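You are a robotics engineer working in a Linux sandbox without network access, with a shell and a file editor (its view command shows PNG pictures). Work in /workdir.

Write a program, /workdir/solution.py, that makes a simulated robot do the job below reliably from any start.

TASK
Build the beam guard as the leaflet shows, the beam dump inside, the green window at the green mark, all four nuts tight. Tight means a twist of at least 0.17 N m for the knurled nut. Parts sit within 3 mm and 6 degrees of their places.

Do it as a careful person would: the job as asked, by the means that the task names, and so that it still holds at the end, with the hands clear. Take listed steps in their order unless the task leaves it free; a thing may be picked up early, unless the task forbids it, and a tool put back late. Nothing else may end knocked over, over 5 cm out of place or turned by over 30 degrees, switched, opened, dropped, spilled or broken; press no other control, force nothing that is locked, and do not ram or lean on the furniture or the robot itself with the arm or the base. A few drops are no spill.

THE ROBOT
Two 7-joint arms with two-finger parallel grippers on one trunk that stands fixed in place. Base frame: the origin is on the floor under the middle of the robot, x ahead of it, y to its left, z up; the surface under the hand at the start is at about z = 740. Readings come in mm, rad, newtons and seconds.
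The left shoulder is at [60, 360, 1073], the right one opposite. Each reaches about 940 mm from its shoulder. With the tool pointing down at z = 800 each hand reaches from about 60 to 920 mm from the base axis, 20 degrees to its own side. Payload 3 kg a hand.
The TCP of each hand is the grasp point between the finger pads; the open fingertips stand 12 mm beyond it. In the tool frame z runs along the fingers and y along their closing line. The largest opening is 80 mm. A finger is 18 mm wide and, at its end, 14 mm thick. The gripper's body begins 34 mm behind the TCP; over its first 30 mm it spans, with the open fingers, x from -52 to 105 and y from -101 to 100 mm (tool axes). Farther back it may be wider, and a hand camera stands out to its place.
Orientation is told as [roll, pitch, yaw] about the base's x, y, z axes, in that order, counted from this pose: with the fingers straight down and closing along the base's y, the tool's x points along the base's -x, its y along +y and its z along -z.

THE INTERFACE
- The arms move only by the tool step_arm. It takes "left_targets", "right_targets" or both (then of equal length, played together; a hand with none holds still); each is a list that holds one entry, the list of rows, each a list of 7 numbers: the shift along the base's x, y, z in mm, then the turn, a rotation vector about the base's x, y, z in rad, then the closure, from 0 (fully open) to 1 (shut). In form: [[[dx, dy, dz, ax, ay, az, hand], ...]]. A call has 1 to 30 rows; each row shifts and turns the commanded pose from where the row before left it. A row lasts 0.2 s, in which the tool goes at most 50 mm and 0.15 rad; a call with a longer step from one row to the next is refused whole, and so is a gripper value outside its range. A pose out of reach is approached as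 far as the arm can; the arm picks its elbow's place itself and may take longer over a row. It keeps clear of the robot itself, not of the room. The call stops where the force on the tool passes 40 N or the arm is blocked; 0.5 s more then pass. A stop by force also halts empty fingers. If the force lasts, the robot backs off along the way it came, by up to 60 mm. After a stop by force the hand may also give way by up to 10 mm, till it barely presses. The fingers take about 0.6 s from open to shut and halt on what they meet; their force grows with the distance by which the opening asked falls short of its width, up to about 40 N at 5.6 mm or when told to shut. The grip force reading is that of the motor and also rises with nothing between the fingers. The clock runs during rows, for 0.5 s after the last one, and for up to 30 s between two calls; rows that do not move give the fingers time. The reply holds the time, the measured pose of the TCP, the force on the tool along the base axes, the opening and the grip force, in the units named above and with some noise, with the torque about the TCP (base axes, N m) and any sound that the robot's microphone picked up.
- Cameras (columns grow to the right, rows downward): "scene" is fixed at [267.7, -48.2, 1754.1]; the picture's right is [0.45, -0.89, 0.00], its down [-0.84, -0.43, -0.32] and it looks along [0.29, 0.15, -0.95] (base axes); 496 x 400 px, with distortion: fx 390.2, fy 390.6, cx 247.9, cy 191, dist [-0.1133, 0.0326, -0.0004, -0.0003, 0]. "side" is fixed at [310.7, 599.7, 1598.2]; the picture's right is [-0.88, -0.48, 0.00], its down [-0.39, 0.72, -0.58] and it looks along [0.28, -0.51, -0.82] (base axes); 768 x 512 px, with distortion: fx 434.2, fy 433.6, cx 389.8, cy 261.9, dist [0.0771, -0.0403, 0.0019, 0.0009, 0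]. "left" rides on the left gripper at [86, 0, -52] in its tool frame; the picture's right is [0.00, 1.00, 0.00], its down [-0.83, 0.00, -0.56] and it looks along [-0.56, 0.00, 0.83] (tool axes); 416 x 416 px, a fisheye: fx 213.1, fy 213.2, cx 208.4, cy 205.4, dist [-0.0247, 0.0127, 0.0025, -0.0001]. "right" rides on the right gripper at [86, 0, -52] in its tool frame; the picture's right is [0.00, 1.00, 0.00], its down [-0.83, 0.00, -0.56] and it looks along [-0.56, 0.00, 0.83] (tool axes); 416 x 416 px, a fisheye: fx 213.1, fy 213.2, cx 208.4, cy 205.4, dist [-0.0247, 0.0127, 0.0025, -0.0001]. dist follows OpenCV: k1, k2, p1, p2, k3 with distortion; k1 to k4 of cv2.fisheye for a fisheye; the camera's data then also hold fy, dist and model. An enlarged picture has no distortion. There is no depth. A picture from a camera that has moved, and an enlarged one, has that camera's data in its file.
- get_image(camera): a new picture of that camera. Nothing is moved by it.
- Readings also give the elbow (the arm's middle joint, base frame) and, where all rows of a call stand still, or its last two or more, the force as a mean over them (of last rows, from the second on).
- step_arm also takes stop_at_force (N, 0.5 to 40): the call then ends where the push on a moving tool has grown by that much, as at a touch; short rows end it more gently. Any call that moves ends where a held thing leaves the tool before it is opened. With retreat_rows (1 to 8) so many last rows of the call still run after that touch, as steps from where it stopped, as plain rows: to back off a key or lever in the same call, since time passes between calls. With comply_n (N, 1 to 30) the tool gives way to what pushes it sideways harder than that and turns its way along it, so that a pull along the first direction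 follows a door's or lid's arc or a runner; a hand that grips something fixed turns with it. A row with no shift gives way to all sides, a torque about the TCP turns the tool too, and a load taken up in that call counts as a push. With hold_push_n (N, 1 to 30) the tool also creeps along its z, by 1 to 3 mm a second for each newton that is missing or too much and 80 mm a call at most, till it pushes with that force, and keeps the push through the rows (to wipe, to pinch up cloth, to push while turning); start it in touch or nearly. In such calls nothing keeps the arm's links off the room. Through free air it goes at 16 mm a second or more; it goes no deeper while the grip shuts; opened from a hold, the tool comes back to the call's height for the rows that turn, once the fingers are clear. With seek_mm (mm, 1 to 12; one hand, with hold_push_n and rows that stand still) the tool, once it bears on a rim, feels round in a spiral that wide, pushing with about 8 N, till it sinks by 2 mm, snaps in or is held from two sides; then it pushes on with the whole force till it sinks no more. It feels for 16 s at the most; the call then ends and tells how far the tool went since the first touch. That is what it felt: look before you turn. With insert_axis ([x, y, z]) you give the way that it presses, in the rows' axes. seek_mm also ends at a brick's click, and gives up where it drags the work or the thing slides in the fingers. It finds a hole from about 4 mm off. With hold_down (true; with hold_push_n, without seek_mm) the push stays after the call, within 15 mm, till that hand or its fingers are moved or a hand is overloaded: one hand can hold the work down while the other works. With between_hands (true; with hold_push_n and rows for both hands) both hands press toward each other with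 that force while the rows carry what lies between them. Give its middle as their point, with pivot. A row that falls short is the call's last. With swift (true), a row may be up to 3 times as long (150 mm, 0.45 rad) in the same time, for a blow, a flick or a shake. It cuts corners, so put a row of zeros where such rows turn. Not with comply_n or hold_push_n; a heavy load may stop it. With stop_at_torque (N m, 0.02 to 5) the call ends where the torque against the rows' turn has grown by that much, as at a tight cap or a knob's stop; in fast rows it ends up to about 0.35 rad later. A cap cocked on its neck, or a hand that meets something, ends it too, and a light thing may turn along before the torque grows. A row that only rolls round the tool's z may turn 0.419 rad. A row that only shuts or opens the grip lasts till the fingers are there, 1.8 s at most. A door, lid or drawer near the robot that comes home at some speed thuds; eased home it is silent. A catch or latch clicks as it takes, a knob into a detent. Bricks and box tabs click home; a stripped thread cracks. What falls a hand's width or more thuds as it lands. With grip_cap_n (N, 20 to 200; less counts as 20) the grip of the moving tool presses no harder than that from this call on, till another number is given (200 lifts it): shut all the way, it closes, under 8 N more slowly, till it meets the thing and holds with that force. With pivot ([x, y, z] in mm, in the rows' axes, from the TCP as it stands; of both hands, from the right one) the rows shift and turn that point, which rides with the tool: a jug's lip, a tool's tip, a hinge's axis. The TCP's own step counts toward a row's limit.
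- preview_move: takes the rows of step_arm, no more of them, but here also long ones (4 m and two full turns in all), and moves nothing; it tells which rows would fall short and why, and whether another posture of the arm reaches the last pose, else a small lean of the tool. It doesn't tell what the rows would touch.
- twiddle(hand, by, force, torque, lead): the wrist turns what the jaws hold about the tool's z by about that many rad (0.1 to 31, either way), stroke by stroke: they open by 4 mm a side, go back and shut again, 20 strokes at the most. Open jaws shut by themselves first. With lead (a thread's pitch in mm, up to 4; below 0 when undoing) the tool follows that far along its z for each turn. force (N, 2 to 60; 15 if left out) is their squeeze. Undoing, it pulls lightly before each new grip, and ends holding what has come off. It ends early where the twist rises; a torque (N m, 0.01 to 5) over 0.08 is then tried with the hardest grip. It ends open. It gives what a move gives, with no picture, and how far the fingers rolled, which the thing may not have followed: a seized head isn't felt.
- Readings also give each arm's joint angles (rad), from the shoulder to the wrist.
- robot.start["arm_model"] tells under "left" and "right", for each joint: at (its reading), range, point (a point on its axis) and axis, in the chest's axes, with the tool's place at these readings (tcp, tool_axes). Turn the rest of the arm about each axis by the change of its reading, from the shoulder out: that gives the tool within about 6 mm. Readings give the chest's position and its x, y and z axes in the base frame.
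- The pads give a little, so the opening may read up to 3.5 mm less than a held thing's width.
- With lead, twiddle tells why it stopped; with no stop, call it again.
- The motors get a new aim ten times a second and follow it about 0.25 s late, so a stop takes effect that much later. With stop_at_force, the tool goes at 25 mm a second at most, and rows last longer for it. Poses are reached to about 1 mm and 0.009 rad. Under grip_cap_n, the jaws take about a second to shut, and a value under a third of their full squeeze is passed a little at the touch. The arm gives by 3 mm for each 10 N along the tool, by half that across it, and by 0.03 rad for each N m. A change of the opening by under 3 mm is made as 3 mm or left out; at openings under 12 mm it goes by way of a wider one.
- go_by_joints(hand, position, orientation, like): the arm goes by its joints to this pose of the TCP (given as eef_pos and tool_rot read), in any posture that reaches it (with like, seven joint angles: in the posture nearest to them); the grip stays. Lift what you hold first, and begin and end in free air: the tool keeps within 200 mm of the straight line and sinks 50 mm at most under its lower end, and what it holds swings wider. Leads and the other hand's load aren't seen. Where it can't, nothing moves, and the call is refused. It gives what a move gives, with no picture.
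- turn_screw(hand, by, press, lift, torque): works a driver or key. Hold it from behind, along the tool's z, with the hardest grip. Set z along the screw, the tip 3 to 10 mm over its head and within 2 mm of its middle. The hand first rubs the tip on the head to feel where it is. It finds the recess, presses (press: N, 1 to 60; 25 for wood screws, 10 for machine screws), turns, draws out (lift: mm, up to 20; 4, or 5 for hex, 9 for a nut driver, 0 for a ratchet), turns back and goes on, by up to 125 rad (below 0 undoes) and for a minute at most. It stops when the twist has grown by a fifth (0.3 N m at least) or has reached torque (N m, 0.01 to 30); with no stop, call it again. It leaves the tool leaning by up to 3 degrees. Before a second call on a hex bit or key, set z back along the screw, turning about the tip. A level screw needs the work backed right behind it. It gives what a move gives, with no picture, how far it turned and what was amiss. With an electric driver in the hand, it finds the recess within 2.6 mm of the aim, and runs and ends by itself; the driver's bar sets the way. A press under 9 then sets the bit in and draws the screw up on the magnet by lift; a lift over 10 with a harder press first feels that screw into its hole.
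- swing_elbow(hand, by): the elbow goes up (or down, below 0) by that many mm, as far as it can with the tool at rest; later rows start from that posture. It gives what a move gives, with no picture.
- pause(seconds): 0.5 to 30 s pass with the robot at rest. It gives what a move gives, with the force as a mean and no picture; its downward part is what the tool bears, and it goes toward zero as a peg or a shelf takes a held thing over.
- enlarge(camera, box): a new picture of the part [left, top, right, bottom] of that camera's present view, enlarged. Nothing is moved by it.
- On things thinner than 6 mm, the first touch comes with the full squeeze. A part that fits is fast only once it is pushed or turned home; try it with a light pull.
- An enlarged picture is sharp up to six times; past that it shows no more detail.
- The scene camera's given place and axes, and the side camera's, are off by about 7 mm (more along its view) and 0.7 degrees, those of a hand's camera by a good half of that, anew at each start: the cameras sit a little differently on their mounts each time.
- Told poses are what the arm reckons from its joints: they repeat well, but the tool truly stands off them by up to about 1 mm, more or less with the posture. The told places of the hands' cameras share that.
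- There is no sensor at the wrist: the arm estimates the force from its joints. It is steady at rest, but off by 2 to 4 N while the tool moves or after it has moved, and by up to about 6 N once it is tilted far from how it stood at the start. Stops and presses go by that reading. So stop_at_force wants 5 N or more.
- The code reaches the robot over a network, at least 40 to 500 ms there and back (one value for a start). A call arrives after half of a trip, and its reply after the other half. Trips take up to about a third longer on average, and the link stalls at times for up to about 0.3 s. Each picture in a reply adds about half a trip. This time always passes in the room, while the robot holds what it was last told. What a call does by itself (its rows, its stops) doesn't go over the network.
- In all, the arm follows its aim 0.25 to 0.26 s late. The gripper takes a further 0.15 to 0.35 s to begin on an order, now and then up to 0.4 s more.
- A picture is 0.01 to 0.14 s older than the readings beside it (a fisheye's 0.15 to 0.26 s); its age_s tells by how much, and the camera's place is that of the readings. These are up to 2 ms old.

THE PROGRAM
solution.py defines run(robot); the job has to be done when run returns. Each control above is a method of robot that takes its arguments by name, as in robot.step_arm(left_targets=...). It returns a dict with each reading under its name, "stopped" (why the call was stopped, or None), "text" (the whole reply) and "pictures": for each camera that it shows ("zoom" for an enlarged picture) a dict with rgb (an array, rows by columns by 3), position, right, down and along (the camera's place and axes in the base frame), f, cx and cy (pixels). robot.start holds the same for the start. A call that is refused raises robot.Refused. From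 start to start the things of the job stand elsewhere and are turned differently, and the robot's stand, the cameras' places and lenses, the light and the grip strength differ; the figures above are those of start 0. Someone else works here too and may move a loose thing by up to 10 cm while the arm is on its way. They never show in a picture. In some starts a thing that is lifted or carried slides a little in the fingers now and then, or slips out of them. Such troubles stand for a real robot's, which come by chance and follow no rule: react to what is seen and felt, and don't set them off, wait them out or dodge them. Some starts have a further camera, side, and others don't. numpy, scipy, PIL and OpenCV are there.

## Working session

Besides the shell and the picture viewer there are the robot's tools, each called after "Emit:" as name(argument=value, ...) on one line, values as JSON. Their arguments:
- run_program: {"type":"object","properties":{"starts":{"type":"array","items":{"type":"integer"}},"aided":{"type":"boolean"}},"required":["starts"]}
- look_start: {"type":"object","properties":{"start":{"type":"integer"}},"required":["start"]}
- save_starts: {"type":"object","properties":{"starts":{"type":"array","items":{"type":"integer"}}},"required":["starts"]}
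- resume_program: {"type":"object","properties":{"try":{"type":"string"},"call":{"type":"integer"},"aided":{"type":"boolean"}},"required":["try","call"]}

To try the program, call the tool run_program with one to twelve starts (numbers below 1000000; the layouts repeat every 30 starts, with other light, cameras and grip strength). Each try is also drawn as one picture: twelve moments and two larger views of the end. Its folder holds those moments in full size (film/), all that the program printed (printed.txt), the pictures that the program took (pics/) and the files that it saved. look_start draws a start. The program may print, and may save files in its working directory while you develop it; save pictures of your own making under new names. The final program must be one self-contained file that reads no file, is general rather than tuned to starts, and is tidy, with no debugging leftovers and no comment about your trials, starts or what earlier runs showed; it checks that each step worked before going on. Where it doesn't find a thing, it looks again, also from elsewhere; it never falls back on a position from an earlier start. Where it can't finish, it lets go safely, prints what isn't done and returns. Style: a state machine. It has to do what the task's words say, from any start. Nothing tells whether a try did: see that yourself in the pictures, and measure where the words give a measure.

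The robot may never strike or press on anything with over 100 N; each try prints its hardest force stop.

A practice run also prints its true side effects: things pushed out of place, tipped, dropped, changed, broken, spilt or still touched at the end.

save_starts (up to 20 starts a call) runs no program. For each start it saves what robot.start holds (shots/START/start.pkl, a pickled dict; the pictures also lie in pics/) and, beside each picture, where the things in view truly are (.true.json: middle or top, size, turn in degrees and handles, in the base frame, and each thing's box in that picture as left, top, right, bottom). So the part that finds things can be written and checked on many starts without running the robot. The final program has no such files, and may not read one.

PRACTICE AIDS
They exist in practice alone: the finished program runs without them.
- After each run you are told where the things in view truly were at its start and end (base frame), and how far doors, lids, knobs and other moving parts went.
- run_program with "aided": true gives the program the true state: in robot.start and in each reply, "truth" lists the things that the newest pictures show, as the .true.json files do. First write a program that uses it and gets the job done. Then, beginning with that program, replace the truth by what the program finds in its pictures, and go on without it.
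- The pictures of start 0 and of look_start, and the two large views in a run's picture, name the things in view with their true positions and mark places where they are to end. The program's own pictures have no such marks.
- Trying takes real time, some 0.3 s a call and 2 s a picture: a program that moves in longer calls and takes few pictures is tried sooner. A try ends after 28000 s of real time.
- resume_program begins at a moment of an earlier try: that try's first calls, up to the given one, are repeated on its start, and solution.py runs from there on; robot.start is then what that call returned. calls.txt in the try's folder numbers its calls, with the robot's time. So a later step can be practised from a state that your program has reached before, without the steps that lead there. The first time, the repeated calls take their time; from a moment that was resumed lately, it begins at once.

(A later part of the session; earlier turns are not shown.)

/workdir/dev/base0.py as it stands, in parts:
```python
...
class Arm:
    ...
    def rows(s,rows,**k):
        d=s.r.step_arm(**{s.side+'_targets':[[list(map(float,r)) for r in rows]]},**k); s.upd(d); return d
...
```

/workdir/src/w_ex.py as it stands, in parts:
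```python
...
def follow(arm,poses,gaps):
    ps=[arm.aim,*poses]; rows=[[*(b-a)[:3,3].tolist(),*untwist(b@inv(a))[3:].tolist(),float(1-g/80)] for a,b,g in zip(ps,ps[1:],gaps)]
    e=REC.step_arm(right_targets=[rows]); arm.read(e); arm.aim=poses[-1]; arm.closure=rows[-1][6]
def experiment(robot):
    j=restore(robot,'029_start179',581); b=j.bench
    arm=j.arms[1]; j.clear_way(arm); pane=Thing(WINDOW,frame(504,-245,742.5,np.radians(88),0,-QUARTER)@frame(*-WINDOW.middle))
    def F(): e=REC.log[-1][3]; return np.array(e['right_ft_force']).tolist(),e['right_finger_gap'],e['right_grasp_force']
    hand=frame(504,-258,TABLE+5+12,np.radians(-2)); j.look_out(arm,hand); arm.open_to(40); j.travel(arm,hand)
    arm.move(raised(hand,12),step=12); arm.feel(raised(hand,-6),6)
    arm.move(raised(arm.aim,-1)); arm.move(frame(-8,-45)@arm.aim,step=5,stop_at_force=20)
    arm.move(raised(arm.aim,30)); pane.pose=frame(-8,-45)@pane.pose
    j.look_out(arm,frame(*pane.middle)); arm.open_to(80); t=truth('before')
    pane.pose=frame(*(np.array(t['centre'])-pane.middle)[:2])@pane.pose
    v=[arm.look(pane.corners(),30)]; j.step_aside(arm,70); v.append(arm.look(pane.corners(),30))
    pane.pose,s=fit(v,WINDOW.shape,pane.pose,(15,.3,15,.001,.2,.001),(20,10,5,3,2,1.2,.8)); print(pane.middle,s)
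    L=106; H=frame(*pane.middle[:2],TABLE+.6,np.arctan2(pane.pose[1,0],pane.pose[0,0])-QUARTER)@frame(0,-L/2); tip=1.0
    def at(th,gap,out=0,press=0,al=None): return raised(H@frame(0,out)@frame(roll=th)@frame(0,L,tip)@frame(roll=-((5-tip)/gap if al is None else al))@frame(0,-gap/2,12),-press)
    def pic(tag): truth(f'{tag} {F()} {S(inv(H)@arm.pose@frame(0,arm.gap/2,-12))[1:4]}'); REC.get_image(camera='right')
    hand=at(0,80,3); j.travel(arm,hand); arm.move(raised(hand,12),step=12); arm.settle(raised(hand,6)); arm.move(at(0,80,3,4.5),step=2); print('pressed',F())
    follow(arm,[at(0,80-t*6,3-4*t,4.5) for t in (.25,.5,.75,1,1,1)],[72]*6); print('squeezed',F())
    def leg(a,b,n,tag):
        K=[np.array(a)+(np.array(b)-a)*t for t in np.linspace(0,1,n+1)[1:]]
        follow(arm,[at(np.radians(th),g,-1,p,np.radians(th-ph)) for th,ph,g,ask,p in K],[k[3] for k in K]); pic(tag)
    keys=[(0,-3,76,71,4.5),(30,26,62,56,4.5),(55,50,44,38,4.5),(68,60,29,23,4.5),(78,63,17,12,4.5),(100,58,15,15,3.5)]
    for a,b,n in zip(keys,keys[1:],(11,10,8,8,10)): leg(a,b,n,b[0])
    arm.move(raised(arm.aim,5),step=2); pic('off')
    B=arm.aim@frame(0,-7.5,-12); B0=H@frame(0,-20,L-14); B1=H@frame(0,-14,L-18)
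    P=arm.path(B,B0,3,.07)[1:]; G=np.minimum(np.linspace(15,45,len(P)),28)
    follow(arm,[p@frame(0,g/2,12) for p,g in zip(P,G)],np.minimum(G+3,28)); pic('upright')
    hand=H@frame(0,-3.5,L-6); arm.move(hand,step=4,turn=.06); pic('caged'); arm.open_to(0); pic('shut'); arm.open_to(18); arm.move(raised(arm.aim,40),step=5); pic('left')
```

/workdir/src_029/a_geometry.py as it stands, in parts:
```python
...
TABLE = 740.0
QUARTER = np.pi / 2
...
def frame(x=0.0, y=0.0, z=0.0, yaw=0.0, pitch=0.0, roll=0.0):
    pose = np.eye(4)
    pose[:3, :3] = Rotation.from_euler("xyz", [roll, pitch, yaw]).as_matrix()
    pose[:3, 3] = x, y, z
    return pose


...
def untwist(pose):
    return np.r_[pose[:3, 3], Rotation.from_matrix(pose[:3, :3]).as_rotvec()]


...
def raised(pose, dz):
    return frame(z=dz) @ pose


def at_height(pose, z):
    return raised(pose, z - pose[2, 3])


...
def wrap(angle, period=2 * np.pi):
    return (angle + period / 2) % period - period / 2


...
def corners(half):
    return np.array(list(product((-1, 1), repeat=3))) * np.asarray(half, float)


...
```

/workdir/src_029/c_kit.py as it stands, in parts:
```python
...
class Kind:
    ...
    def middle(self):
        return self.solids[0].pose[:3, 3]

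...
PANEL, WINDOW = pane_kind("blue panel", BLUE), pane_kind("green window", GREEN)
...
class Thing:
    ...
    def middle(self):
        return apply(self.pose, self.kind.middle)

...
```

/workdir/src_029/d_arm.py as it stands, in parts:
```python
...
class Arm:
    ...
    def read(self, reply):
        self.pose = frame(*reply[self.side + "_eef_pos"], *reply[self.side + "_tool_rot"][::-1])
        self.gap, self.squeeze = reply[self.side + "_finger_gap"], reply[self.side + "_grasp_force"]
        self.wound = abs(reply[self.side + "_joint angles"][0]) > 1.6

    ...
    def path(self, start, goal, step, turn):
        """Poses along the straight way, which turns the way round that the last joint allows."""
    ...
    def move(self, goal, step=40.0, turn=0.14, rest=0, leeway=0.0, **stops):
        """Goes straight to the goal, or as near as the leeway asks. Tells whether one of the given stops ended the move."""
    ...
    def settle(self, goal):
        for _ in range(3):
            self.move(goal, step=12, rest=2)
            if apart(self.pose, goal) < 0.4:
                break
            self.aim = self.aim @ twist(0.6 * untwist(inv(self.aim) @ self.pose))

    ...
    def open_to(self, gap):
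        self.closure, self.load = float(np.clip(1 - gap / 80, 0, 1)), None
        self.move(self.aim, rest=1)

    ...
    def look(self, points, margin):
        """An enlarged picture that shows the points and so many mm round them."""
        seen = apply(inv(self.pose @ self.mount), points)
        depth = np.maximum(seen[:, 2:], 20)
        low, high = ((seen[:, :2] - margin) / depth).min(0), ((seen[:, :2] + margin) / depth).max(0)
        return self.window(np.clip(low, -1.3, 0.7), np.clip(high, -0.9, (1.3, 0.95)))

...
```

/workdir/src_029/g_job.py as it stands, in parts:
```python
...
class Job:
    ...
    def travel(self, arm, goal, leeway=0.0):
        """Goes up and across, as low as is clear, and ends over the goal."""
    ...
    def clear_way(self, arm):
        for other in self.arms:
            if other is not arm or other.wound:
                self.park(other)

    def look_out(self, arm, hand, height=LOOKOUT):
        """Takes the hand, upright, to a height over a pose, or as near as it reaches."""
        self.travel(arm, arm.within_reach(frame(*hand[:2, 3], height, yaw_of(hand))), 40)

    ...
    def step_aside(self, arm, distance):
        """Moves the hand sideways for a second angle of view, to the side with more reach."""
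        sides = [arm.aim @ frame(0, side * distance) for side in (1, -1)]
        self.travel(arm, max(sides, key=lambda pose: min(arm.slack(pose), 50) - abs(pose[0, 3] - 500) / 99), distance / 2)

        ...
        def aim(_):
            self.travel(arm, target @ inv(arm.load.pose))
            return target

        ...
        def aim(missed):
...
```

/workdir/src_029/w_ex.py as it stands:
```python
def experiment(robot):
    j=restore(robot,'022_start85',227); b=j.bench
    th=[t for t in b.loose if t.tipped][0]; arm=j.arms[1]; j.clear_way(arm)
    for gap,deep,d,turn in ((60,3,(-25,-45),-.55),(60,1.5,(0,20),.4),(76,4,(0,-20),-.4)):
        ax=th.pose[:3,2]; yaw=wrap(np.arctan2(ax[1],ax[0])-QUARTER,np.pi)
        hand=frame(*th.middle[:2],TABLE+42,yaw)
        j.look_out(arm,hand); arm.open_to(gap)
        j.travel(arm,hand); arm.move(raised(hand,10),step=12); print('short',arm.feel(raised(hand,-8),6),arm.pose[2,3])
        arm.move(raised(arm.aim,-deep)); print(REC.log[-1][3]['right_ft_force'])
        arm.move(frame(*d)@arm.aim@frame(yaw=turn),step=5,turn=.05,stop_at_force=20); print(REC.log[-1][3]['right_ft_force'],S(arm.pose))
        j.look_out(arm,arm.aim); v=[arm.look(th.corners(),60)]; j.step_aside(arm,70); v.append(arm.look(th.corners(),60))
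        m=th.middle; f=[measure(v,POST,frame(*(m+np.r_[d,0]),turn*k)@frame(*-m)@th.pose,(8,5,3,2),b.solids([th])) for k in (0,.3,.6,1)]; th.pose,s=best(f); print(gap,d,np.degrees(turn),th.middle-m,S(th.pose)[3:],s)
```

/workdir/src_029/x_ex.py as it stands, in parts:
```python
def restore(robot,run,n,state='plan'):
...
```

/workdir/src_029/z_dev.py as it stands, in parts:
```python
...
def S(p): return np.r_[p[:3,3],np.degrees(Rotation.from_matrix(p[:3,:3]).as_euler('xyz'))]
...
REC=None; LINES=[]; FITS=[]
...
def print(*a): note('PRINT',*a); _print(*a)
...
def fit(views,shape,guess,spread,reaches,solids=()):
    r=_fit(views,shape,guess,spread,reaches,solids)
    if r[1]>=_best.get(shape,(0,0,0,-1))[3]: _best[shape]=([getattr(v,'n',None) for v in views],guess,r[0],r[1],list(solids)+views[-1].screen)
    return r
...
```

Emit:
resume_program(try="029_start179", call=581, aided=true)

```text
start 179: the program ran to its end; ended at 1311 s after 54 calls; force stops 0; side effects: none; picture: runs/033_start179/film.png
truly, at the start (base frame, mm): guard base middle [611.0, -95.0, 809.0], turned -99.0 degrees; beam dump middle [668.0, 68.0, 758.0], turned 105.0 degrees; guard panel middle [703.0, -315.0, 798.0], turned -94.0 degrees; guard panel middle [577.0, -306.0, 798.0], turned -94.0 degrees; guard panel middle [661.0, -312.0, 798.0], turned -94.0 degrees; laser window middle [619.0, -309.0, 798.0], turned -94.0 degrees; slotted post middle [444.0, -289.0, 795.0], turned -172.0 degrees; slotted post middle [618.0, -419.0, 795.0], turned -30.0 degrees; slotted post middle [449.0, -370.0, 795.0], turned -142.0 degrees; slotted post middle [701.0, 129.0, 795.0], turned 56.0 degrees; guard roof middle [524.0, 126.0, 755.0], turned -1.0 degrees; knurled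 nut middle [394.0, 73.0, 747.0], turned -168.0 degrees; knurled nut middle [458.0, -83.0, 755.0], turned -113.0 degrees; knurled nut middle [391.0, -80.0, 747.0], turned 175.0 degrees; knurled nut middle [473.0, -238.0, 747.0], turned 136.0 degrees; end stop middle [617.0, -480.0, 767.0], turned 0.0 degrees
truly, at the end (base frame, mm): guard base middle [611.0, -95.0, 809.0], turned -99.0 degrees; beam dump middle [612.0, -95.0, 766.0], turned 170.0 degrees; guard panel middle [622.0, -34.0, 806.0], turned 170.0 degrees; guard panel middle [602.0, -156.0, 806.0], turned 170.0 degrees; guard panel middle [673.0, -105.0, 806.0], turned -99.0 degrees; laser window middle [498.0, -331.0, 742.0], turned -92.0 degrees; slotted post middle [683.0, -45.0, 804.0], turned 80.0 degrees; slotted post middle [540.0, -146.0, 804.0], turned -100.0 degrees; slotted post middle [662.0, -167.0, 804.0], turned 81.0 degrees; slotted post middle [561.0, -24.0, 804.0], turned 81.0 degrees; guard roof middle [524.0, 126.0, 755.0], turned -1.0 degrees; knurled nut middle [394.0, 73.0, 747.0], turned -168.0 degrees; knurled nut middle [458.0, -83.0, 755.0], turned -113.0 degrees; knurled nut middle [391.0, -80.0, 747.0], turned 175.0 degrees; knurled nut middle [426.0, -235.0, 747.0], turned 148.0 degrees; panel rack middle [640.0, -311.0, 753.0], turned -94.0 degrees
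before [497.0, -285.0, 742.0] -92.0 90
[ 497.81 -284.8   742.28] 0.6621988027149605
pressed ([-4.5, 1.0, 9.7], 79.9, 0.1)
squeezed ([-5.6, 5.2, 20.2], 75.1, 8.2)
30 ([-1.6, 5.8, 11.4], 65.7, 19.8) [92.01 49.38 24.29] [498.0, -293.0, 767.0] -92.0 90
55 ([-1.2, 6.3, 15.2], 48.4, 24.0) [60.55 84.69 48.99] [498.0, -310.0, 784.0] -91.0 90
68 ([-2.3, 1.7, -3.5], 24.7, 0.0) [36.87 87.99 59.99] [498.0, -331.0, 742.0] -92.0 90
78 ([-3.5, 4.5, -0.9], 11.7, 0.1) [18.74 92.67 63.03] [498.0, -331.0, 742.0] -92.0 90
100 ([-3.2, 6.5, -1.5], 14.8, 0.1) [-20.21  96.37  57.81] [498.0, -331.0, 742.0] -92.0 90
off ([-1.9, 4.4, -3.2], 14.8, 0.2) [-19.71 101.27  57.81] [498.0, -331.0, 742.0] -92.0 90
upright ([-1.2, 0.5, -0.3], 26.6, 0.1) [ 6.18 92.1  -0.  ] [498.0, -331.0, 742.0] -92.0 90
caged ([0.1, 3.0, 0.0], 26.6, 0.0) [ 9.01 88.53  0.11] [498.0, -331.0, 742.0] -92.0 90
shut ([-0.1, 3.2, 0.1], 0.0, 18.4) [-4.19 88.3   0.11] [498.0, -331.0, 742.0] -92.0 90
left ([-0.5, 3.1, -3.1], 18.0, 0.1) [  4.81 128.22   0.11] [498.0, -331.0, 742.0] -92.0 90
```

```bash
cd /workdir; python3 - <<'E'
s=open('src/w_ex.py').read()
s=s.replace("arm.move(at(0,80,3,4.5),step=2); print('pressed',F())","follow(arm,[at(0,80,3,p) for p in (-3,0,2,4,5.5)],[80]*5); print('pressed',F())")
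s=s.replace("at(0,80-t*6,3-4*t,4.5)","at(0,80-t*6,3-4*t,5.5)")
s=s.replace("keys=[(0,-3,76,71,4.5),(30,26,62,56,4.5),(55,50,44,38,4.5),(68,60,29,23,4.5),(78,63,17,12,4.5),(100,58,15,15,3.5)]","keys=[(0,-3,76,71,5.5),(30,26,64,57,4.5),(55,50,46,39,3.5),(68,60,32,26,3),(78,63,20,14,3),(100,58,15,15,2.5)]")
open('src/w_ex.py','w').write(s)
E
sh mk.sh "z_dev.py x_ex.py w_ex.py" 0
```

```text
(no output)
```

Emit:
resume_program(try="029_start179", call=581, aided=true)

```text
start 179: the program ran to its end; ended at 1312 s after 54 calls; force stops 0; side effects: none; picture: runs/034_start179/film.png
truly, at the start (base frame, mm): guard base middle [611.0, -95.0, 809.0], turned -99.0 degrees; beam dump middle [668.0, 68.0, 758.0], turned 105.0 degrees; guard panel middle [703.0, -315.0, 798.0], turned -94.0 degrees; guard panel middle [577.0, -306.0, 798.0], turned -94.0 degrees; guard panel middle [661.0, -312.0, 798.0], turned -94.0 degrees; laser window middle [619.0, -309.0, 798.0], turned -94.0 degrees; slotted post middle [444.0, -289.0, 795.0], turned -172.0 degrees; slotted post middle [618.0, -419.0, 795.0], turned -30.0 degrees; slotted post middle [449.0, -370.0, 795.0], turned -142.0 degrees; slotted post middle [701.0, 129.0, 795.0], turned 56.0 degrees; guard roof middle [524.0, 126.0, 755.0], turned -1.0 degrees; knurled nut middle [394.0, 73.0, 747.0], turned -168.0 degrees; knurled nut middle [458.0, -83.0, 755.0], turned -113.0 degrees; knurled nut middle [391.0, -80.0, 747.0], turned 175.0 degrees; knurled nut middle [473.0, -238.0, 747.0], turned 136.0 degrees; end stop middle [617.0, -480.0, 767.0], turned 0.0 degrees
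truly, at the end (base frame, mm): guard base middle [611.0, -95.0, 809.0], turned -99.0 degrees; beam dump middle [612.0, -95.0, 766.0], turned 170.0 degrees; guard panel middle [622.0, -34.0, 806.0], turned 170.0 degrees; guard panel middle [602.0, -156.0, 806.0], turned 170.0 degrees; guard panel middle [673.0, -105.0, 806.0], turned -99.0 degrees; laser window middle [495.0, -318.0, 742.0], turned -84.0 degrees; slotted post middle [683.0, -45.0, 804.0], turned 80.0 degrees; slotted post middle [540.0, -147.0, 804.0], turned -99.0 degrees; slotted post middle [662.0, -167.0, 804.0], turned 81.0 degrees; slotted post middle [561.0, -24.0, 804.0], turned 81.0 degrees; guard roof middle [524.0, 126.0, 755.0], turned -1.0 degrees; knurled nut middle [394.0, 73.0, 747.0], turned -168.0 degrees; knurled nut middle [458.0, -83.0, 755.0], turned -113.0 degrees; knurled nut middle [391.0, -80.0, 747.0], turned 175.0 degrees; knurled nut middle [426.0, -235.0, 747.0], turned 148.0 degrees; panel rack middle [640.0, -311.0, 753.0], turned -94.0 degrees
before [496.0, -290.0, 742.0] -92.0 90
[ 496.95 -289.55  742.39] 0.5722557867032713
pressed ([-7.1, -0.5, 16.4], 79.9, 0.1)
squeezed ([-5.6, 5.4, 13.4], 75.1, 7.5)
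30 ([-0.7, 5.4, 5.4], 61.4, 10.4) [88.77 51.02 25.21] [497.0, -301.0, 766.0] -92.0 90
55 ([-1.1, 4.5, -1.9], 38.5, 0.0) [56.76 80.45 49.79] [495.0, -318.0, 742.0] -84.0 90
68 ([-1.7, 3.1, -2.7], 25.6, 0.1) [36.27 92.61 59.76] [495.0, -318.0, 742.0] -84.0 90
78 ([-3.3, 4.7, -1.4], 13.7, 0.0) [19.37 97.71 62.8 ] [495.0, -318.0, 742.0] -84.0 90
100 ([-2.4, 5.6, -3.3], 13.7, 0.0) [-20.55 101.33  57.93] [495.0, -318.0, 742.0] -84.0 90
off ([-0.8, 3.1, -2.6], 13.7, 0.0) [-20.44 106.03  57.93] [495.0, -318.0, 742.0] -84.0 90
upright ([-1.3, 0.4, 1.3], 27.5, 0.0) [ 8.09 91.6   0.  ] [495.0, -318.0, 742.0] -84.0 90
caged ([1.3, 3.0, -1.0], 27.5, 0.1) [10.44 88.16  0.23] [495.0, -318.0, 742.0] -84.0 90
shut ([1.3, 3.0, -1.2], 0.0, 19.1) [-3.41 88.1   0.23] [495.0, -318.0, 742.0] -84.0 90
left ([-0.8, 3.1, -4.5], 18.0, 0.1) [  5.88 127.74   0.23] [495.0, -318.0, 742.0] -84.0 90
```

```bash
cd /workdir; cat > src/w_ex.py <<'E'
def truth(tag=None):
    for t in REC.get_image(camera='scene').get('truth',[]):
        if 'window' in t['name']:
            if tag: print(tag,t['centre'],t['yaw'])
            return t
    print(tag,'unseen')
def follow(arm,poses,gaps):
    ps=[arm.aim,*poses]; rows=[[*(b-a)[:3,3].tolist(),*untwist(b@inv(a))[3:].tolist(),float(1-g/80)] for a,b,g in zip(ps,ps[1:],gaps)]
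    e=REC.step_arm(right_targets=[rows]); arm.read(e); arm.aim=poses[-1]; arm.closure=rows[-1][6]
def F(): e=REC.log[-1][3]; return np.array(e['right_ft_force']).tolist(),e['right_finger_gap'],e['right_grasp_force']
def experiment(robot):
    j=restore(robot,'029_start179',581); b=j.bench
    arm=j.arms[1]; j.clear_way(arm); pane=Thing(WINDOW,frame(504,-245,742.5,np.radians(88),0,-QUARTER)@frame(*-WINDOW.middle))
    def fetch(test=False):
        j.look_out(arm,frame(*pane.middle)@frame(60)); t=truth() or dict(centre=pane.middle,yaw=88)
        yaw=wrap(np.radians(t['yaw']-90),np.pi); hand=frame(*t['centre'][:2],TABLE+17,yaw)@frame(0,-12*test); arm.open_to(50); j.travel(arm,hand); arm.move(raised(hand,10),step=12)
        follow(arm,[raised(hand,z) for z in (4,1,-1,-2)],[50]*4); end=frame(495,-275-12*test,TABLE+15); follow(arm,arm.path(arm.aim,end,5,.04)[1:],[50]*30)
        if test:
            for dy in (-15,30,-15): follow(arm,arm.path(arm.aim,frame(0,dy)@at_height(arm.aim,TABLE+10),4,.04)[1:],[50]*30); print('drag',dy,F())
        arm.move(raised(arm.aim,40)); j.look_out(arm,frame(495,-275)); arm.open_to(80)
        pane.pose=frame(495,-275,742.5,QUARTER,0,-QUARTER)@frame(*-WINDOW.middle)
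        v=[arm.look(pane.corners(),30)]; j.step_aside(arm,70); v.append(arm.look(pane.corners(),30))
        pane.pose,s=fit(v,WINDOW.shape,pane.pose,(15,.3,15,.001,.2,.001),(20,10,5,3,2,1.2,.8)); print(pane.middle,s)
    L=106; tip=1.0
    for n,(press,push) in enumerate(((4.5,.15),(4.5,.35),(6,.25))):
        fetch(n==0)
        H=frame(*pane.middle[:2],TABLE+.6,np.arctan2(pane.pose[1,0],pane.pose[0,0])-QUARTER)@frame(0,-L/2)
        def tip_at(th,ph): return H@frame(0,-push*th)@frame(roll=np.radians(th))@frame(0,L,tip)@frame(roll=np.radians(ph-th))
        def pic(tag): truth(f'{tag} {F()} {S(inv(H)@arm.pose@frame(0,arm.gap/2,-12))[1:4]} defl {(arm.pose-arm.aim)[1:3,3]}')
        hand=frame(0,3)@tip_at(0,-3)@frame(0,-40,12); j.travel(arm,hand); arm.move(raised(hand,12),step=12); arm.settle(raised(hand,6))
        follow(arm,[raised(hand,-p) for p in (-3,0,2,4,press)],[80]*5); hand=arm.aim
        follow(arm,[frame(0,-t)@hand for t in (0,0,0,.5,1,1.5,2)],[68]*7); print('squeezed',F())
        keys=[(0,-3,75),(15,12,73),(30,27,70),(45,41.5,64),(56,51.5,50),(66,60,36),(74,64,22),(86,60,18),(101,56,16)]
        for (t0,p0,g0),(t1,p1,g1) in zip(keys,keys[1:]):
            shift=frame(*(arm.pose@frame(0,arm.gap/2,-12)-tip_at(t0,p0))[:3,3]); g=arm.gap; down=press*(1-.4*min(t1,70)/70); T=np.linspace(0,1,8)[1:]
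            lag=7 if t1<80 else 0
            follow(arm,[raised(shift@tip_at(t0+t*(t1-t0),p0+t*(p1-p0)),-down)@frame(0,-(g+t*(g1-g))/2,12) for t in T],[g+t*(g1-g)-lag for t in T]); pic(t1)
            if (arm.pose-arm.aim)[2,3]<.5: break
        else:
            top=frame(*(arm.pose@frame(0,arm.gap/2,-12)-tip_at(t1,p1))[:3,3])@frame(0,-push*t1); H=at_height(top@H,TABLE+.6)
            arm.move(raised(arm.aim,6),step=2); pic('off'); REC.get_image(camera='right')
            B=arm.aim@frame(0,-7.5,-12); B0=H@frame(0,-20,L-14)
            P=arm.path(B,B0,3,.07)[1:]; G=np.minimum(np.linspace(15,45,len(P)),28)
            follow(arm,[p@frame(0,g/2,12) for p,g in zip(P,G)],np.minimum(G+3,28)); pic('upright'); REC.get_image(camera='right')
            hand=H@frame(0,-3.5,L-6); arm.move(hand,step=4,turn=.06); arm.open_to(0); pic('shut'); arm.open_to(18); arm.move(raised(arm.aim,40),step=5); pic('left'); return
        arm.move(raised(arm.aim,60))
E
sh mk.sh "z_dev.py x_ex.py w_ex.py" 0
```

```text
(no output)
```

Emit:
resume_program(try="029_start179", call=581, aided=true)

```text
start 179: the program ran to its end; ended at 1376 s after 83 calls; force stops 0; side effects: none; picture: runs/035_start179/film.png
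truly, at the start (base frame, mm): guard base middle [611.0, -95.0, 809.0], turned -99.0 degrees; beam dump middle [668.0, 68.0, 758.0], turned 105.0 degrees; guard panel middle [703.0, -315.0, 798.0], turned -94.0 degrees; guard panel middle [577.0, -306.0, 798.0], turned -94.0 degrees; guard panel middle [661.0, -312.0, 798.0], turned -94.0 degrees; laser window middle [619.0, -309.0, 798.0], turned -94.0 degrees; slotted post middle [444.0, -289.0, 795.0], turned -172.0 degrees; slotted post middle [618.0, -419.0, 795.0], turned -30.0 degrees; slotted post middle [449.0, -370.0, 795.0], turned -142.0 degrees; slotted post middle [701.0, 129.0, 795.0], turned 56.0 degrees; guard roof middle [524.0, 126.0, 755.0], turned -1.0 degrees; knurled nut middle [394.0, 73.0, 747.0], turned -168.0 degrees; knurled nut middle [458.0, -83.0, 755.0], turned -113.0 degrees; knurled nut middle [391.0, -80.0, 747.0], turned 175.0 degrees; knurled nut middle [473.0, -238.0, 747.0], turned 136.0 degrees; end stop middle [617.0, -480.0, 767.0], turned 0.0 degrees
truly, at the end (base frame, mm): guard base middle [611.0, -95.0, 809.0], turned -99.0 degrees; beam dump middle [612.0, -95.0, 766.0], turned 170.0 degrees; guard panel middle [622.0, -34.0, 806.0], turned 170.0 degrees; guard panel middle [602.0, -156.0, 806.0], turned 170.0 degrees; guard panel middle [673.0, -105.0, 806.0], turned -99.0 degrees; laser window middle [502.0, -321.0, 742.0], turned -92.0 degrees; slotted post middle [683.0, -45.0, 804.0], turned 80.0 degrees; slotted post middle [540.0, -147.0, 804.0], turned -99.0 degrees; slotted post middle [662.0, -167.0, 804.0], turned 81.0 degrees; slotted post middle [561.0, -24.0, 804.0], turned 81.0 degrees; guard roof middle [524.0, 126.0, 755.0], turned -1.0 degrees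; knurled nut middle [394.0, 73.0, 747.0], turned -168.0 degrees; knurled nut middle [458.0, -83.0, 755.0], turned -113.0 degrees; knurled nut middle [391.0, -80.0, 747.0], turned 175.0 degrees; knurled nut middle [426.0, -235.0, 747.0], turned 148.0 degrees; panel rack middle [640.0, -311.0, 753.0], turned -94.0 degrees
drag -15 ([-0.6, 6.8, 17.1], 50.0, 0.1)
drag 30 ([-1.5, -1.6, 16.7], 50.0, 0.1)
drag -15 ([-2.2, 8.1, 13.7], 50.0, 0.0)
[ 494.46 -274.64  742.41] 0.5700557876529823
squeezed ([-4.0, 4.1, 10.2], 68.6, 0.9)
15 ([-2.1, 5.5, 7.8], 67.0, 5.8) [94.69 26.04 10.89] defl [0.67 3.13] [496.0, -285.0, 754.0] -90.0
30 ([-1.4, 2.2, -1.2], 61.9, 0.1) [78.35 45.85 26.99] defl [ 0.35 -0.08] [496.0, -291.0, 742.0] -89.0
[ 495.78 -275.73  742.46] 0.48017952272008796
squeezed ([-4.4, 7.4, 13.9], 68.6, 2.1)
15 ([-0.8, 1.2, 0.5], 65.9, 0.1) [90.34 23.39 11.8 ] defl [-0.03 -0.07] [498.0, -287.0, 742.0] -90.0
[ 495.42 -277.6   742.45] 0.44048925248226006
squeezed ([-1.8, 6.3, 9.2], 70.0, 5.9)
15 ([0.7, 7.4, 10.6], 69.8, 12.2) [95.04 25.11 10.89] defl [1.04 4.78] [497.0, -287.0, 755.0] -91.0
30 ([-1.9, 7.7, 16.6], 68.9, 13.5) [81.45 50.21 25.67] defl [1.38 5.7 ] [499.0, -296.0, 767.0] -91.0
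45 ([-2.1, 8.3, 13.1], 65.9, 16.2) [62.42 72.34 40.62] defl [0.87 4.67] [499.0, -307.0, 778.0] -91.0
56 ([-2.6, 5.6, 10.3], 50.2, 17.5) [44.06 84.88 50.82] defl [-0.02  4.05] [500.0, -318.0, 784.0] -91.0
66 ([-2.0, 3.3, -2.3], 30.8, 0.1) [23.21 87.2  59.87] defl [-0.82 -0.46] [502.0, -321.0, 742.0] -92.0
```

```bash
cd /workdir; python3 - <<'E'
s=open('src/w_ex.py').read()
s=s.replace("enumerate(((4.5,.15),(4.5,.35),(6,.25)))","enumerate(((6,.25),(6,.1),(6,.4)))").replace("fetch(n==0)","fetch()")
s=s.replace("L=106; tip=1.0","L=106; tip=1.6").replace("tip_at(0,-3)@","tip_at(0,-2.5)@")
s=s.replace("keys=[(0,-3,75),(15,12,73),(30,27,70),(45,41.5,64),(56,51.5,50),(66,60,36),(74,64,22),(86,60,18),(101,56,16)]",
 "keys=[(0,-2.5,75),(15,12.5,72),(30,27.5,69),(45,42.3,64),(53,50,53),(58,54.7,46),(63,59.2,39),(68,63.5,32),(73,67.5,26),(78,70,20),(86,66,18),(101,56,16)]")
s=s.replace("lag=7 if t1<80 else 0","lag=7 if t1<60 else 4 if t1<80 else 0")
s=s.replace("def pic(tag): truth(f'{tag} {F()} {S(inv(H)@arm.pose@frame(0,arm.gap/2,-12))[1:4]} defl {(arm.pose-arm.aim)[1:3,3]}')",
"""def pic(tag):
            p=S(inv(H)@arm.pose@frame(0,arm.gap/2,-12)); al=np.arcsin(min(p[2]/106,1))-np.radians(p[3])
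            (truth if type(tag) is str else print)(f'{tag} {F()} {p[1:4].round(1)} e {arm.gap*np.sin(al):.1f} defl {(arm.pose-arm.aim)[1:3,3].round(1)}')""")
open('src/w_ex.py','w').write(s)
E
sh mk.sh "z_dev.py x_ex.py w_ex.py" 0
```

```text
(no output)
```

Emit:
resume_program(try="029_start179", call=581, aided=true)

```text
start 179: the program ran to its end; ended at 1242 s after 6 calls; force stops 1, the hardest at 48 N; side effects: guard post is still touched; picture: runs/036_start179/film.png
truly, at the start (base frame, mm): guard base middle [611.0, -95.0, 809.0], turned -99.0 degrees; beam dump middle [668.0, 68.0, 758.0], turned 105.0 degrees; guard panel middle [703.0, -315.0, 798.0], turned -94.0 degrees; guard panel middle [577.0, -306.0, 798.0], turned -94.0 degrees; guard panel middle [661.0, -312.0, 798.0], turned -94.0 degrees; laser window middle [619.0, -309.0, 798.0], turned -94.0 degrees; slotted post middle [444.0, -289.0, 795.0], turned -172.0 degrees; slotted post middle [618.0, -419.0, 795.0], turned -30.0 degrees; slotted post middle [449.0, -370.0, 795.0], turned -142.0 degrees; slotted post middle [701.0, 129.0, 795.0], turned 56.0 degrees; guard roof middle [524.0, 126.0, 755.0], turned -1.0 degrees; knurled nut middle [394.0, 73.0, 747.0], turned -168.0 degrees; knurled nut middle [458.0, -83.0, 755.0], turned -113.0 degrees; knurled nut middle [391.0, -80.0, 747.0], turned 175.0 degrees; knurled nut middle [473.0, -238.0, 747.0], turned 136.0 degrees; end stop middle [617.0, -480.0, 767.0], turned 0.0 degrees
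truly, at the end (base frame, mm): guard base middle [612.0, -96.0, 809.0], turned -99.0 degrees; beam dump middle [612.0, -96.0, 766.0], turned 170.0 degrees; guard panel middle [622.0, -34.0, 806.0], turned 170.0 degrees; guard panel middle [602.0, -156.0, 806.0], turned 169.0 degrees; guard panel middle [673.0, -105.0, 806.0], turned -99.0 degrees; laser window middle [504.0, -245.0, 742.0], turned -92.0 degrees; slotted post middle [683.0, -44.0, 804.0], turned 80.0 degrees; slotted post middle [541.0, -147.0, 809.0], turned -89.0 degrees; slotted post middle [663.0, -167.0, 804.0], turned 81.0 degrees; slotted post middle [561.0, -24.0, 804.0], turned 81.0 degrees; guard roof middle [524.0, 126.0, 755.0], turned -1.0 degrees; knurled nut middle [394.0, 73.0, 747.0], turned -168.0 degrees; knurled nut middle [458.0, -83.0, 755.0], turned -113.0 degrees; knurled nut middle [391.0, -80.0, 747.0], turned 175.0 degrees; knurled nut middle [426.0, -235.0, 747.0], turned 148.0 degrees; panel rack middle [640.0, -311.0, 753.0], turned -94.0 degrees
                                                                                                                                    ~~~~~~~~^^^^^^^^^^^^^^^^^^^^^^^^^
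  File "solution.py", line 1764, in g
    r=f(self,*a,**k); after(self,r,*a,**k); return r
  File "solution.py", line 653, in move
    raise Setback(f"the {self.side} arm was held up ({reply['stopped'] or 'out of reach'})")
<run_path>.Setback: the right arm was held up (stopped in row 11 (right hand): the force on the tool passed its limit at 48 N (the readings are from after the stop); the commanded pose is now the measured one)
```

```bash
cd /workdir; sed -i 's/@frame(0,-12\*test)/@frame(0,-14)/; s/-275-12\*test/-289/' src/w_ex.py; sh mk.sh "z_dev.py x_ex.py w_ex.py" 0
```

```text
(no output)
```

Emit:
resume_program(try="029_start179", call=581, aided=true)

```text
start 179: the program ran to its end; ended at 1313 s after 45 calls; force stops 1, the hardest at 40 N; side effects: none; picture: runs/037_start179/film.png
truly, at the start (base frame, mm): guard base middle [611.0, -95.0, 809.0], turned -99.0 degrees; beam dump middle [668.0, 68.0, 758.0], turned 105.0 degrees; guard panel middle [703.0, -315.0, 798.0], turned -94.0 degrees; guard panel middle [577.0, -306.0, 798.0], turned -94.0 degrees; guard panel middle [661.0, -312.0, 798.0], turned -94.0 degrees; laser window middle [619.0, -309.0, 798.0], turned -94.0 degrees; slotted post middle [444.0, -289.0, 795.0], turned -172.0 degrees; slotted post middle [618.0, -419.0, 795.0], turned -30.0 degrees; slotted post middle [449.0, -370.0, 795.0], turned -142.0 degrees; slotted post middle [701.0, 129.0, 795.0], turned 56.0 degrees; guard roof middle [524.0, 126.0, 755.0], turned -1.0 degrees; knurled nut middle [394.0, 73.0, 747.0], turned -168.0 degrees; knurled nut middle [458.0, -83.0, 755.0], turned -113.0 degrees; knurled nut middle [391.0, -80.0, 747.0], turned 175.0 degrees; knurled nut middle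 [473.0, -238.0, 747.0], turned 136.0 degrees; end stop middle [617.0, -480.0, 767.0], turned 0.0 degrees
truly, at the end (base frame, mm): guard base middle [611.0, -95.0, 809.0], turned -99.0 degrees; beam dump middle [612.0, -95.0, 766.0], turned 170.0 degrees; guard panel middle [622.0, -34.0, 806.0], turned 170.0 degrees; guard panel middle [602.0, -156.0, 806.0], turned 170.0 degrees; guard panel middle [673.0, -105.0, 806.0], turned -99.0 degrees; laser window middle [497.0, -278.0, 742.0], turned -90.0 degrees; slotted post middle [683.0, -45.0, 804.0], turned 80.0 degrees; slotted post middle [540.0, -147.0, 804.0], turned -99.0 degrees; slotted post middle [662.0, -167.0, 804.0], turned 81.0 degrees; slotted post middle [561.0, -24.0, 804.0], turned 81.0 degrees; guard roof middle [524.0, 126.0, 755.0], turned -1.0 degrees; knurled nut middle [394.0, 73.0, 747.0], turned -168.0 degrees; knurled nut middle [458.0, -83.0, 755.0], turned -113.0 degrees; knurled nut middle [391.0, -80.0, 747.0], turned 175.0 degrees; knurled nut middle [426.0, -235.0, 747.0], turned 148.0 degrees; panel rack middle [640.0, -311.0, 753.0], turned -94.0 degrees
[ 495.75 -273.5   742.37] 0.5765604577516945
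squeezed ([-1.3, 4.4, 0.9], 67.9, 0.1)
15 ([-3.3, 3.3, -3.2], 65.0, 0.0) [95.4 28.6 12. ] e 4.2 defl [3.4 6.3]
30 ([-0.6, 3.5, -1.7], 61.9, 0.2) [81.6 52.7 27. ] e 3.0 defl [4.  5.5]
45 ([-0.7, 4.2, -1.1], 58.0, 0.1) [61.7 73.3 41.6] e 2.2 defl [3.1 5.8]
53 ([-1.5, 5.3, -1.9], 46.1, 0.2) [49.8 81.4 49.2] e 0.8 defl [3.5 5.8]
58 ([-1.9, 4.7, -0.2], 39.1, 0.0) [41.6 84.9 54.1] e -0.6 defl [2.7 5.4]
63 ([-4.0, 6.5, -2.5], 34.9, 0.1) [34.2 88.8 58.8] e -1.1 defl [3.  5.2]
68 ([-2.2, 4.4, -1.1], 27.0, 0.0) [26.5 92.  62.9] e -1.3 defl [3.1 5.5]
73 ([-1.3, 3.8, -1.4], 23.0, 0.0) [19.2 94.7 66.9] e -1.5 defl [3.2 4.9]
78 ([-1.6, 5.4, -1.6], 18.0, 0.1) [11.8 97.6 69.4] e -0.7 defl [3.1 5.4]
86 ([-1.0, 4.3, -1.8], 18.0, 0.0) [ -1.8 100.5  65.5] e 1.9 defl [3.1 4.8]
101 ([-2.6, 6.8, -1.4], 18.0, 0.0) [-29.  101.2  55.3] e 5.4 defl [3.5 5.7]
off ([-2.6, 5.4, -2.1], 18.0, 0.0) [-21.8 106.8  55.4] e 10.2 defl [0. 0.] [497.0, -278.0, 742.0] -90.0
upright ([-0.7, 0.9, -0.7], 28.1, 0.1) [ 7.6 91.8  0. ] e 24.3 defl [-0.5 -0.2] [497.0, -278.0, 742.0] -90.0
shut ([-3.0, 1.0, -0.1], 0.0, 19.1) [-4.5 88.1  0.1] e 0.0 defl [-0.6  0.1] [497.0, -278.0, 742.0] -90.0
left ([-3.1, 1.9, -2.3], 18.0, 0.1) [  4.9 128.    0.1] e 18.0 defl [-0.1 -0. ] [497.0, -278.0, 742.0] -90.0
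```

```bash
cd /workdir; sed -i 's/frame(495,-289/frame(488,-314/; s/frame(495,-275/frame(488,-300/g' src/w_ex.py; grep -c "488" src/w_ex.py; sh mk.sh "z_dev.py x_ex.py w_ex.py" 0
```

```text
3
```

Emit:
resume_program(try="029_start179", call=581, aided=true)

```text
start 179: the program ran to its end; ended at 1389 s after 82 calls; force stops 0; side effects: none; picture: runs/038_start179/film.png
truly, at the start (base frame, mm): guard base middle [611.0, -95.0, 809.0], turned -99.0 degrees; beam dump middle [668.0, 68.0, 758.0], turned 105.0 degrees; guard panel middle [703.0, -315.0, 798.0], turned -94.0 degrees; guard panel middle [577.0, -306.0, 798.0], turned -94.0 degrees; guard panel middle [661.0, -312.0, 798.0], turned -94.0 degrees; laser window middle [619.0, -309.0, 798.0], turned -94.0 degrees; slotted post middle [444.0, -289.0, 795.0], turned -172.0 degrees; slotted post middle [618.0, -419.0, 795.0], turned -30.0 degrees; slotted post middle [449.0, -370.0, 795.0], turned -142.0 degrees; slotted post middle [701.0, 129.0, 795.0], turned 56.0 degrees; guard roof middle [524.0, 126.0, 755.0], turned -1.0 degrees; knurled nut middle [394.0, 73.0, 747.0], turned -168.0 degrees; knurled nut middle [458.0, -83.0, 755.0], turned -113.0 degrees; knurled nut middle [391.0, -80.0, 747.0], turned 175.0 degrees; knurled nut middle [473.0, -238.0, 747.0], turned 136.0 degrees; end stop middle [617.0, -480.0, 767.0], turned 0.0 degrees
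truly, at the end (base frame, mm): guard base middle [611.0, -95.0, 809.0], turned -99.0 degrees; beam dump middle [612.0, -95.0, 766.0], turned 170.0 degrees; guard panel middle [622.0, -34.0, 806.0], turned 170.0 degrees; guard panel middle [602.0, -156.0, 806.0], turned 170.0 degrees; guard panel middle [673.0, -105.0, 806.0], turned -99.0 degrees; laser window middle [490.0, -315.0, 742.0], turned -90.0 degrees; slotted post middle [683.0, -45.0, 804.0], turned 80.0 degrees; slotted post middle [540.0, -147.0, 804.0], turned -99.0 degrees; slotted post middle [662.0, -167.0, 804.0], turned 81.0 degrees; slotted post middle [561.0, -24.0, 804.0], turned 81.0 degrees; guard roof middle [524.0, 126.0, 755.0], turned -1.0 degrees; knurled nut middle [394.0, 73.0, 747.0], turned -168.0 degrees; knurled nut middle [458.0, -83.0, 755.0], turned -113.0 degrees; knurled nut middle [391.0, -80.0, 747.0], turned 175.0 degrees; knurled nut middle [426.0, -235.0, 747.0], turned 148.0 degrees; panel rack middle [640.0, -311.0, 753.0], turned -94.0 degrees
[ 492.68 -290.01  742.46] 0.4928464509125444
squeezed ([-3.6, 7.2, 11.8], 71.5, 7.3)
15 ([-1.1, 4.0, 8.9], 68.0, 7.4) [94.9 26.4 11.2] e 3.8 defl [0.4 4.7]
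30 ([-3.7, 6.4, 15.8], 65.3, 9.7) [79.3 51.8 26. ] e 3.7 defl [0.7 6.8]
45 ([-2.4, 10.7, 17.4], 62.3, 11.7) [59.5 73.9 41.2] e 3.3 defl [1.6 6. ]
53 ([-3.6, 6.0, -1.9], 47.3, 0.1) [44.2 77.6 49.9] e -2.4 defl [-0.2  0.6]
58 ([-2.9, 3.6, 0.0], 40.3, 0.1) [33.9 76.9 54.7] e -5.7 defl [0.3 0.6]
63 ([-1.2, 4.9, -2.1], 36.4, 0.1) [23.3 77.3 59.3] e -7.9 defl [-0.6  0.9]
68 ([-3.0, 8.1, 3.9], 27.0, 0.1) [13.3 76.9 62.6] e -7.5 defl [0.7 2. ]
73 ([-4.6, 12.8, 19.6], 23.0, 0.1) [ 5.6 79.3 64.5] e -6.4 defl [2.6 5.3]
78 ([-6.3, 10.2, 22.1], 18.0, 0.1) [-2.8 81.6 66.6] e -5.1 defl [2.  5.5]
86 ([-1.3, 7.9, 6.1], 18.0, 0.0) [-18.4  81.6  65.4] e -4.7 defl [1.  1.9]
101 ([-3.7, 5.8, -0.1], 18.0, 0.1) [-49.1  77.   56.2] e -3.0 defl [0.1 0.2]
[ 488.44 -300.52  742.43] 0.546111243684584
squeezed ([-4.1, 7.0, 13.3], 72.4, 9.4)
15 ([-1.4, 1.7, -2.5], 65.3, 0.1) [97.5 22.4 12.5] e -0.3 defl [0.1 0.4]
[ 489.26 -301.5   742.5 ] 0.46144173410721123
squeezed ([-2.4, 4.9, 15.5], 71.5, 9.3)
15 ([-0.9, 1.8, 1.1], 65.0, 0.1) [92.2 22.2 12.4] e -0.4 defl [-0.1  0.4]
```

```bash
cd /workdir; cp src/w_ex.py dev/w_ex_tilt.py; sh mk.sh z_dev.py 0
```

```text
(no output)
```

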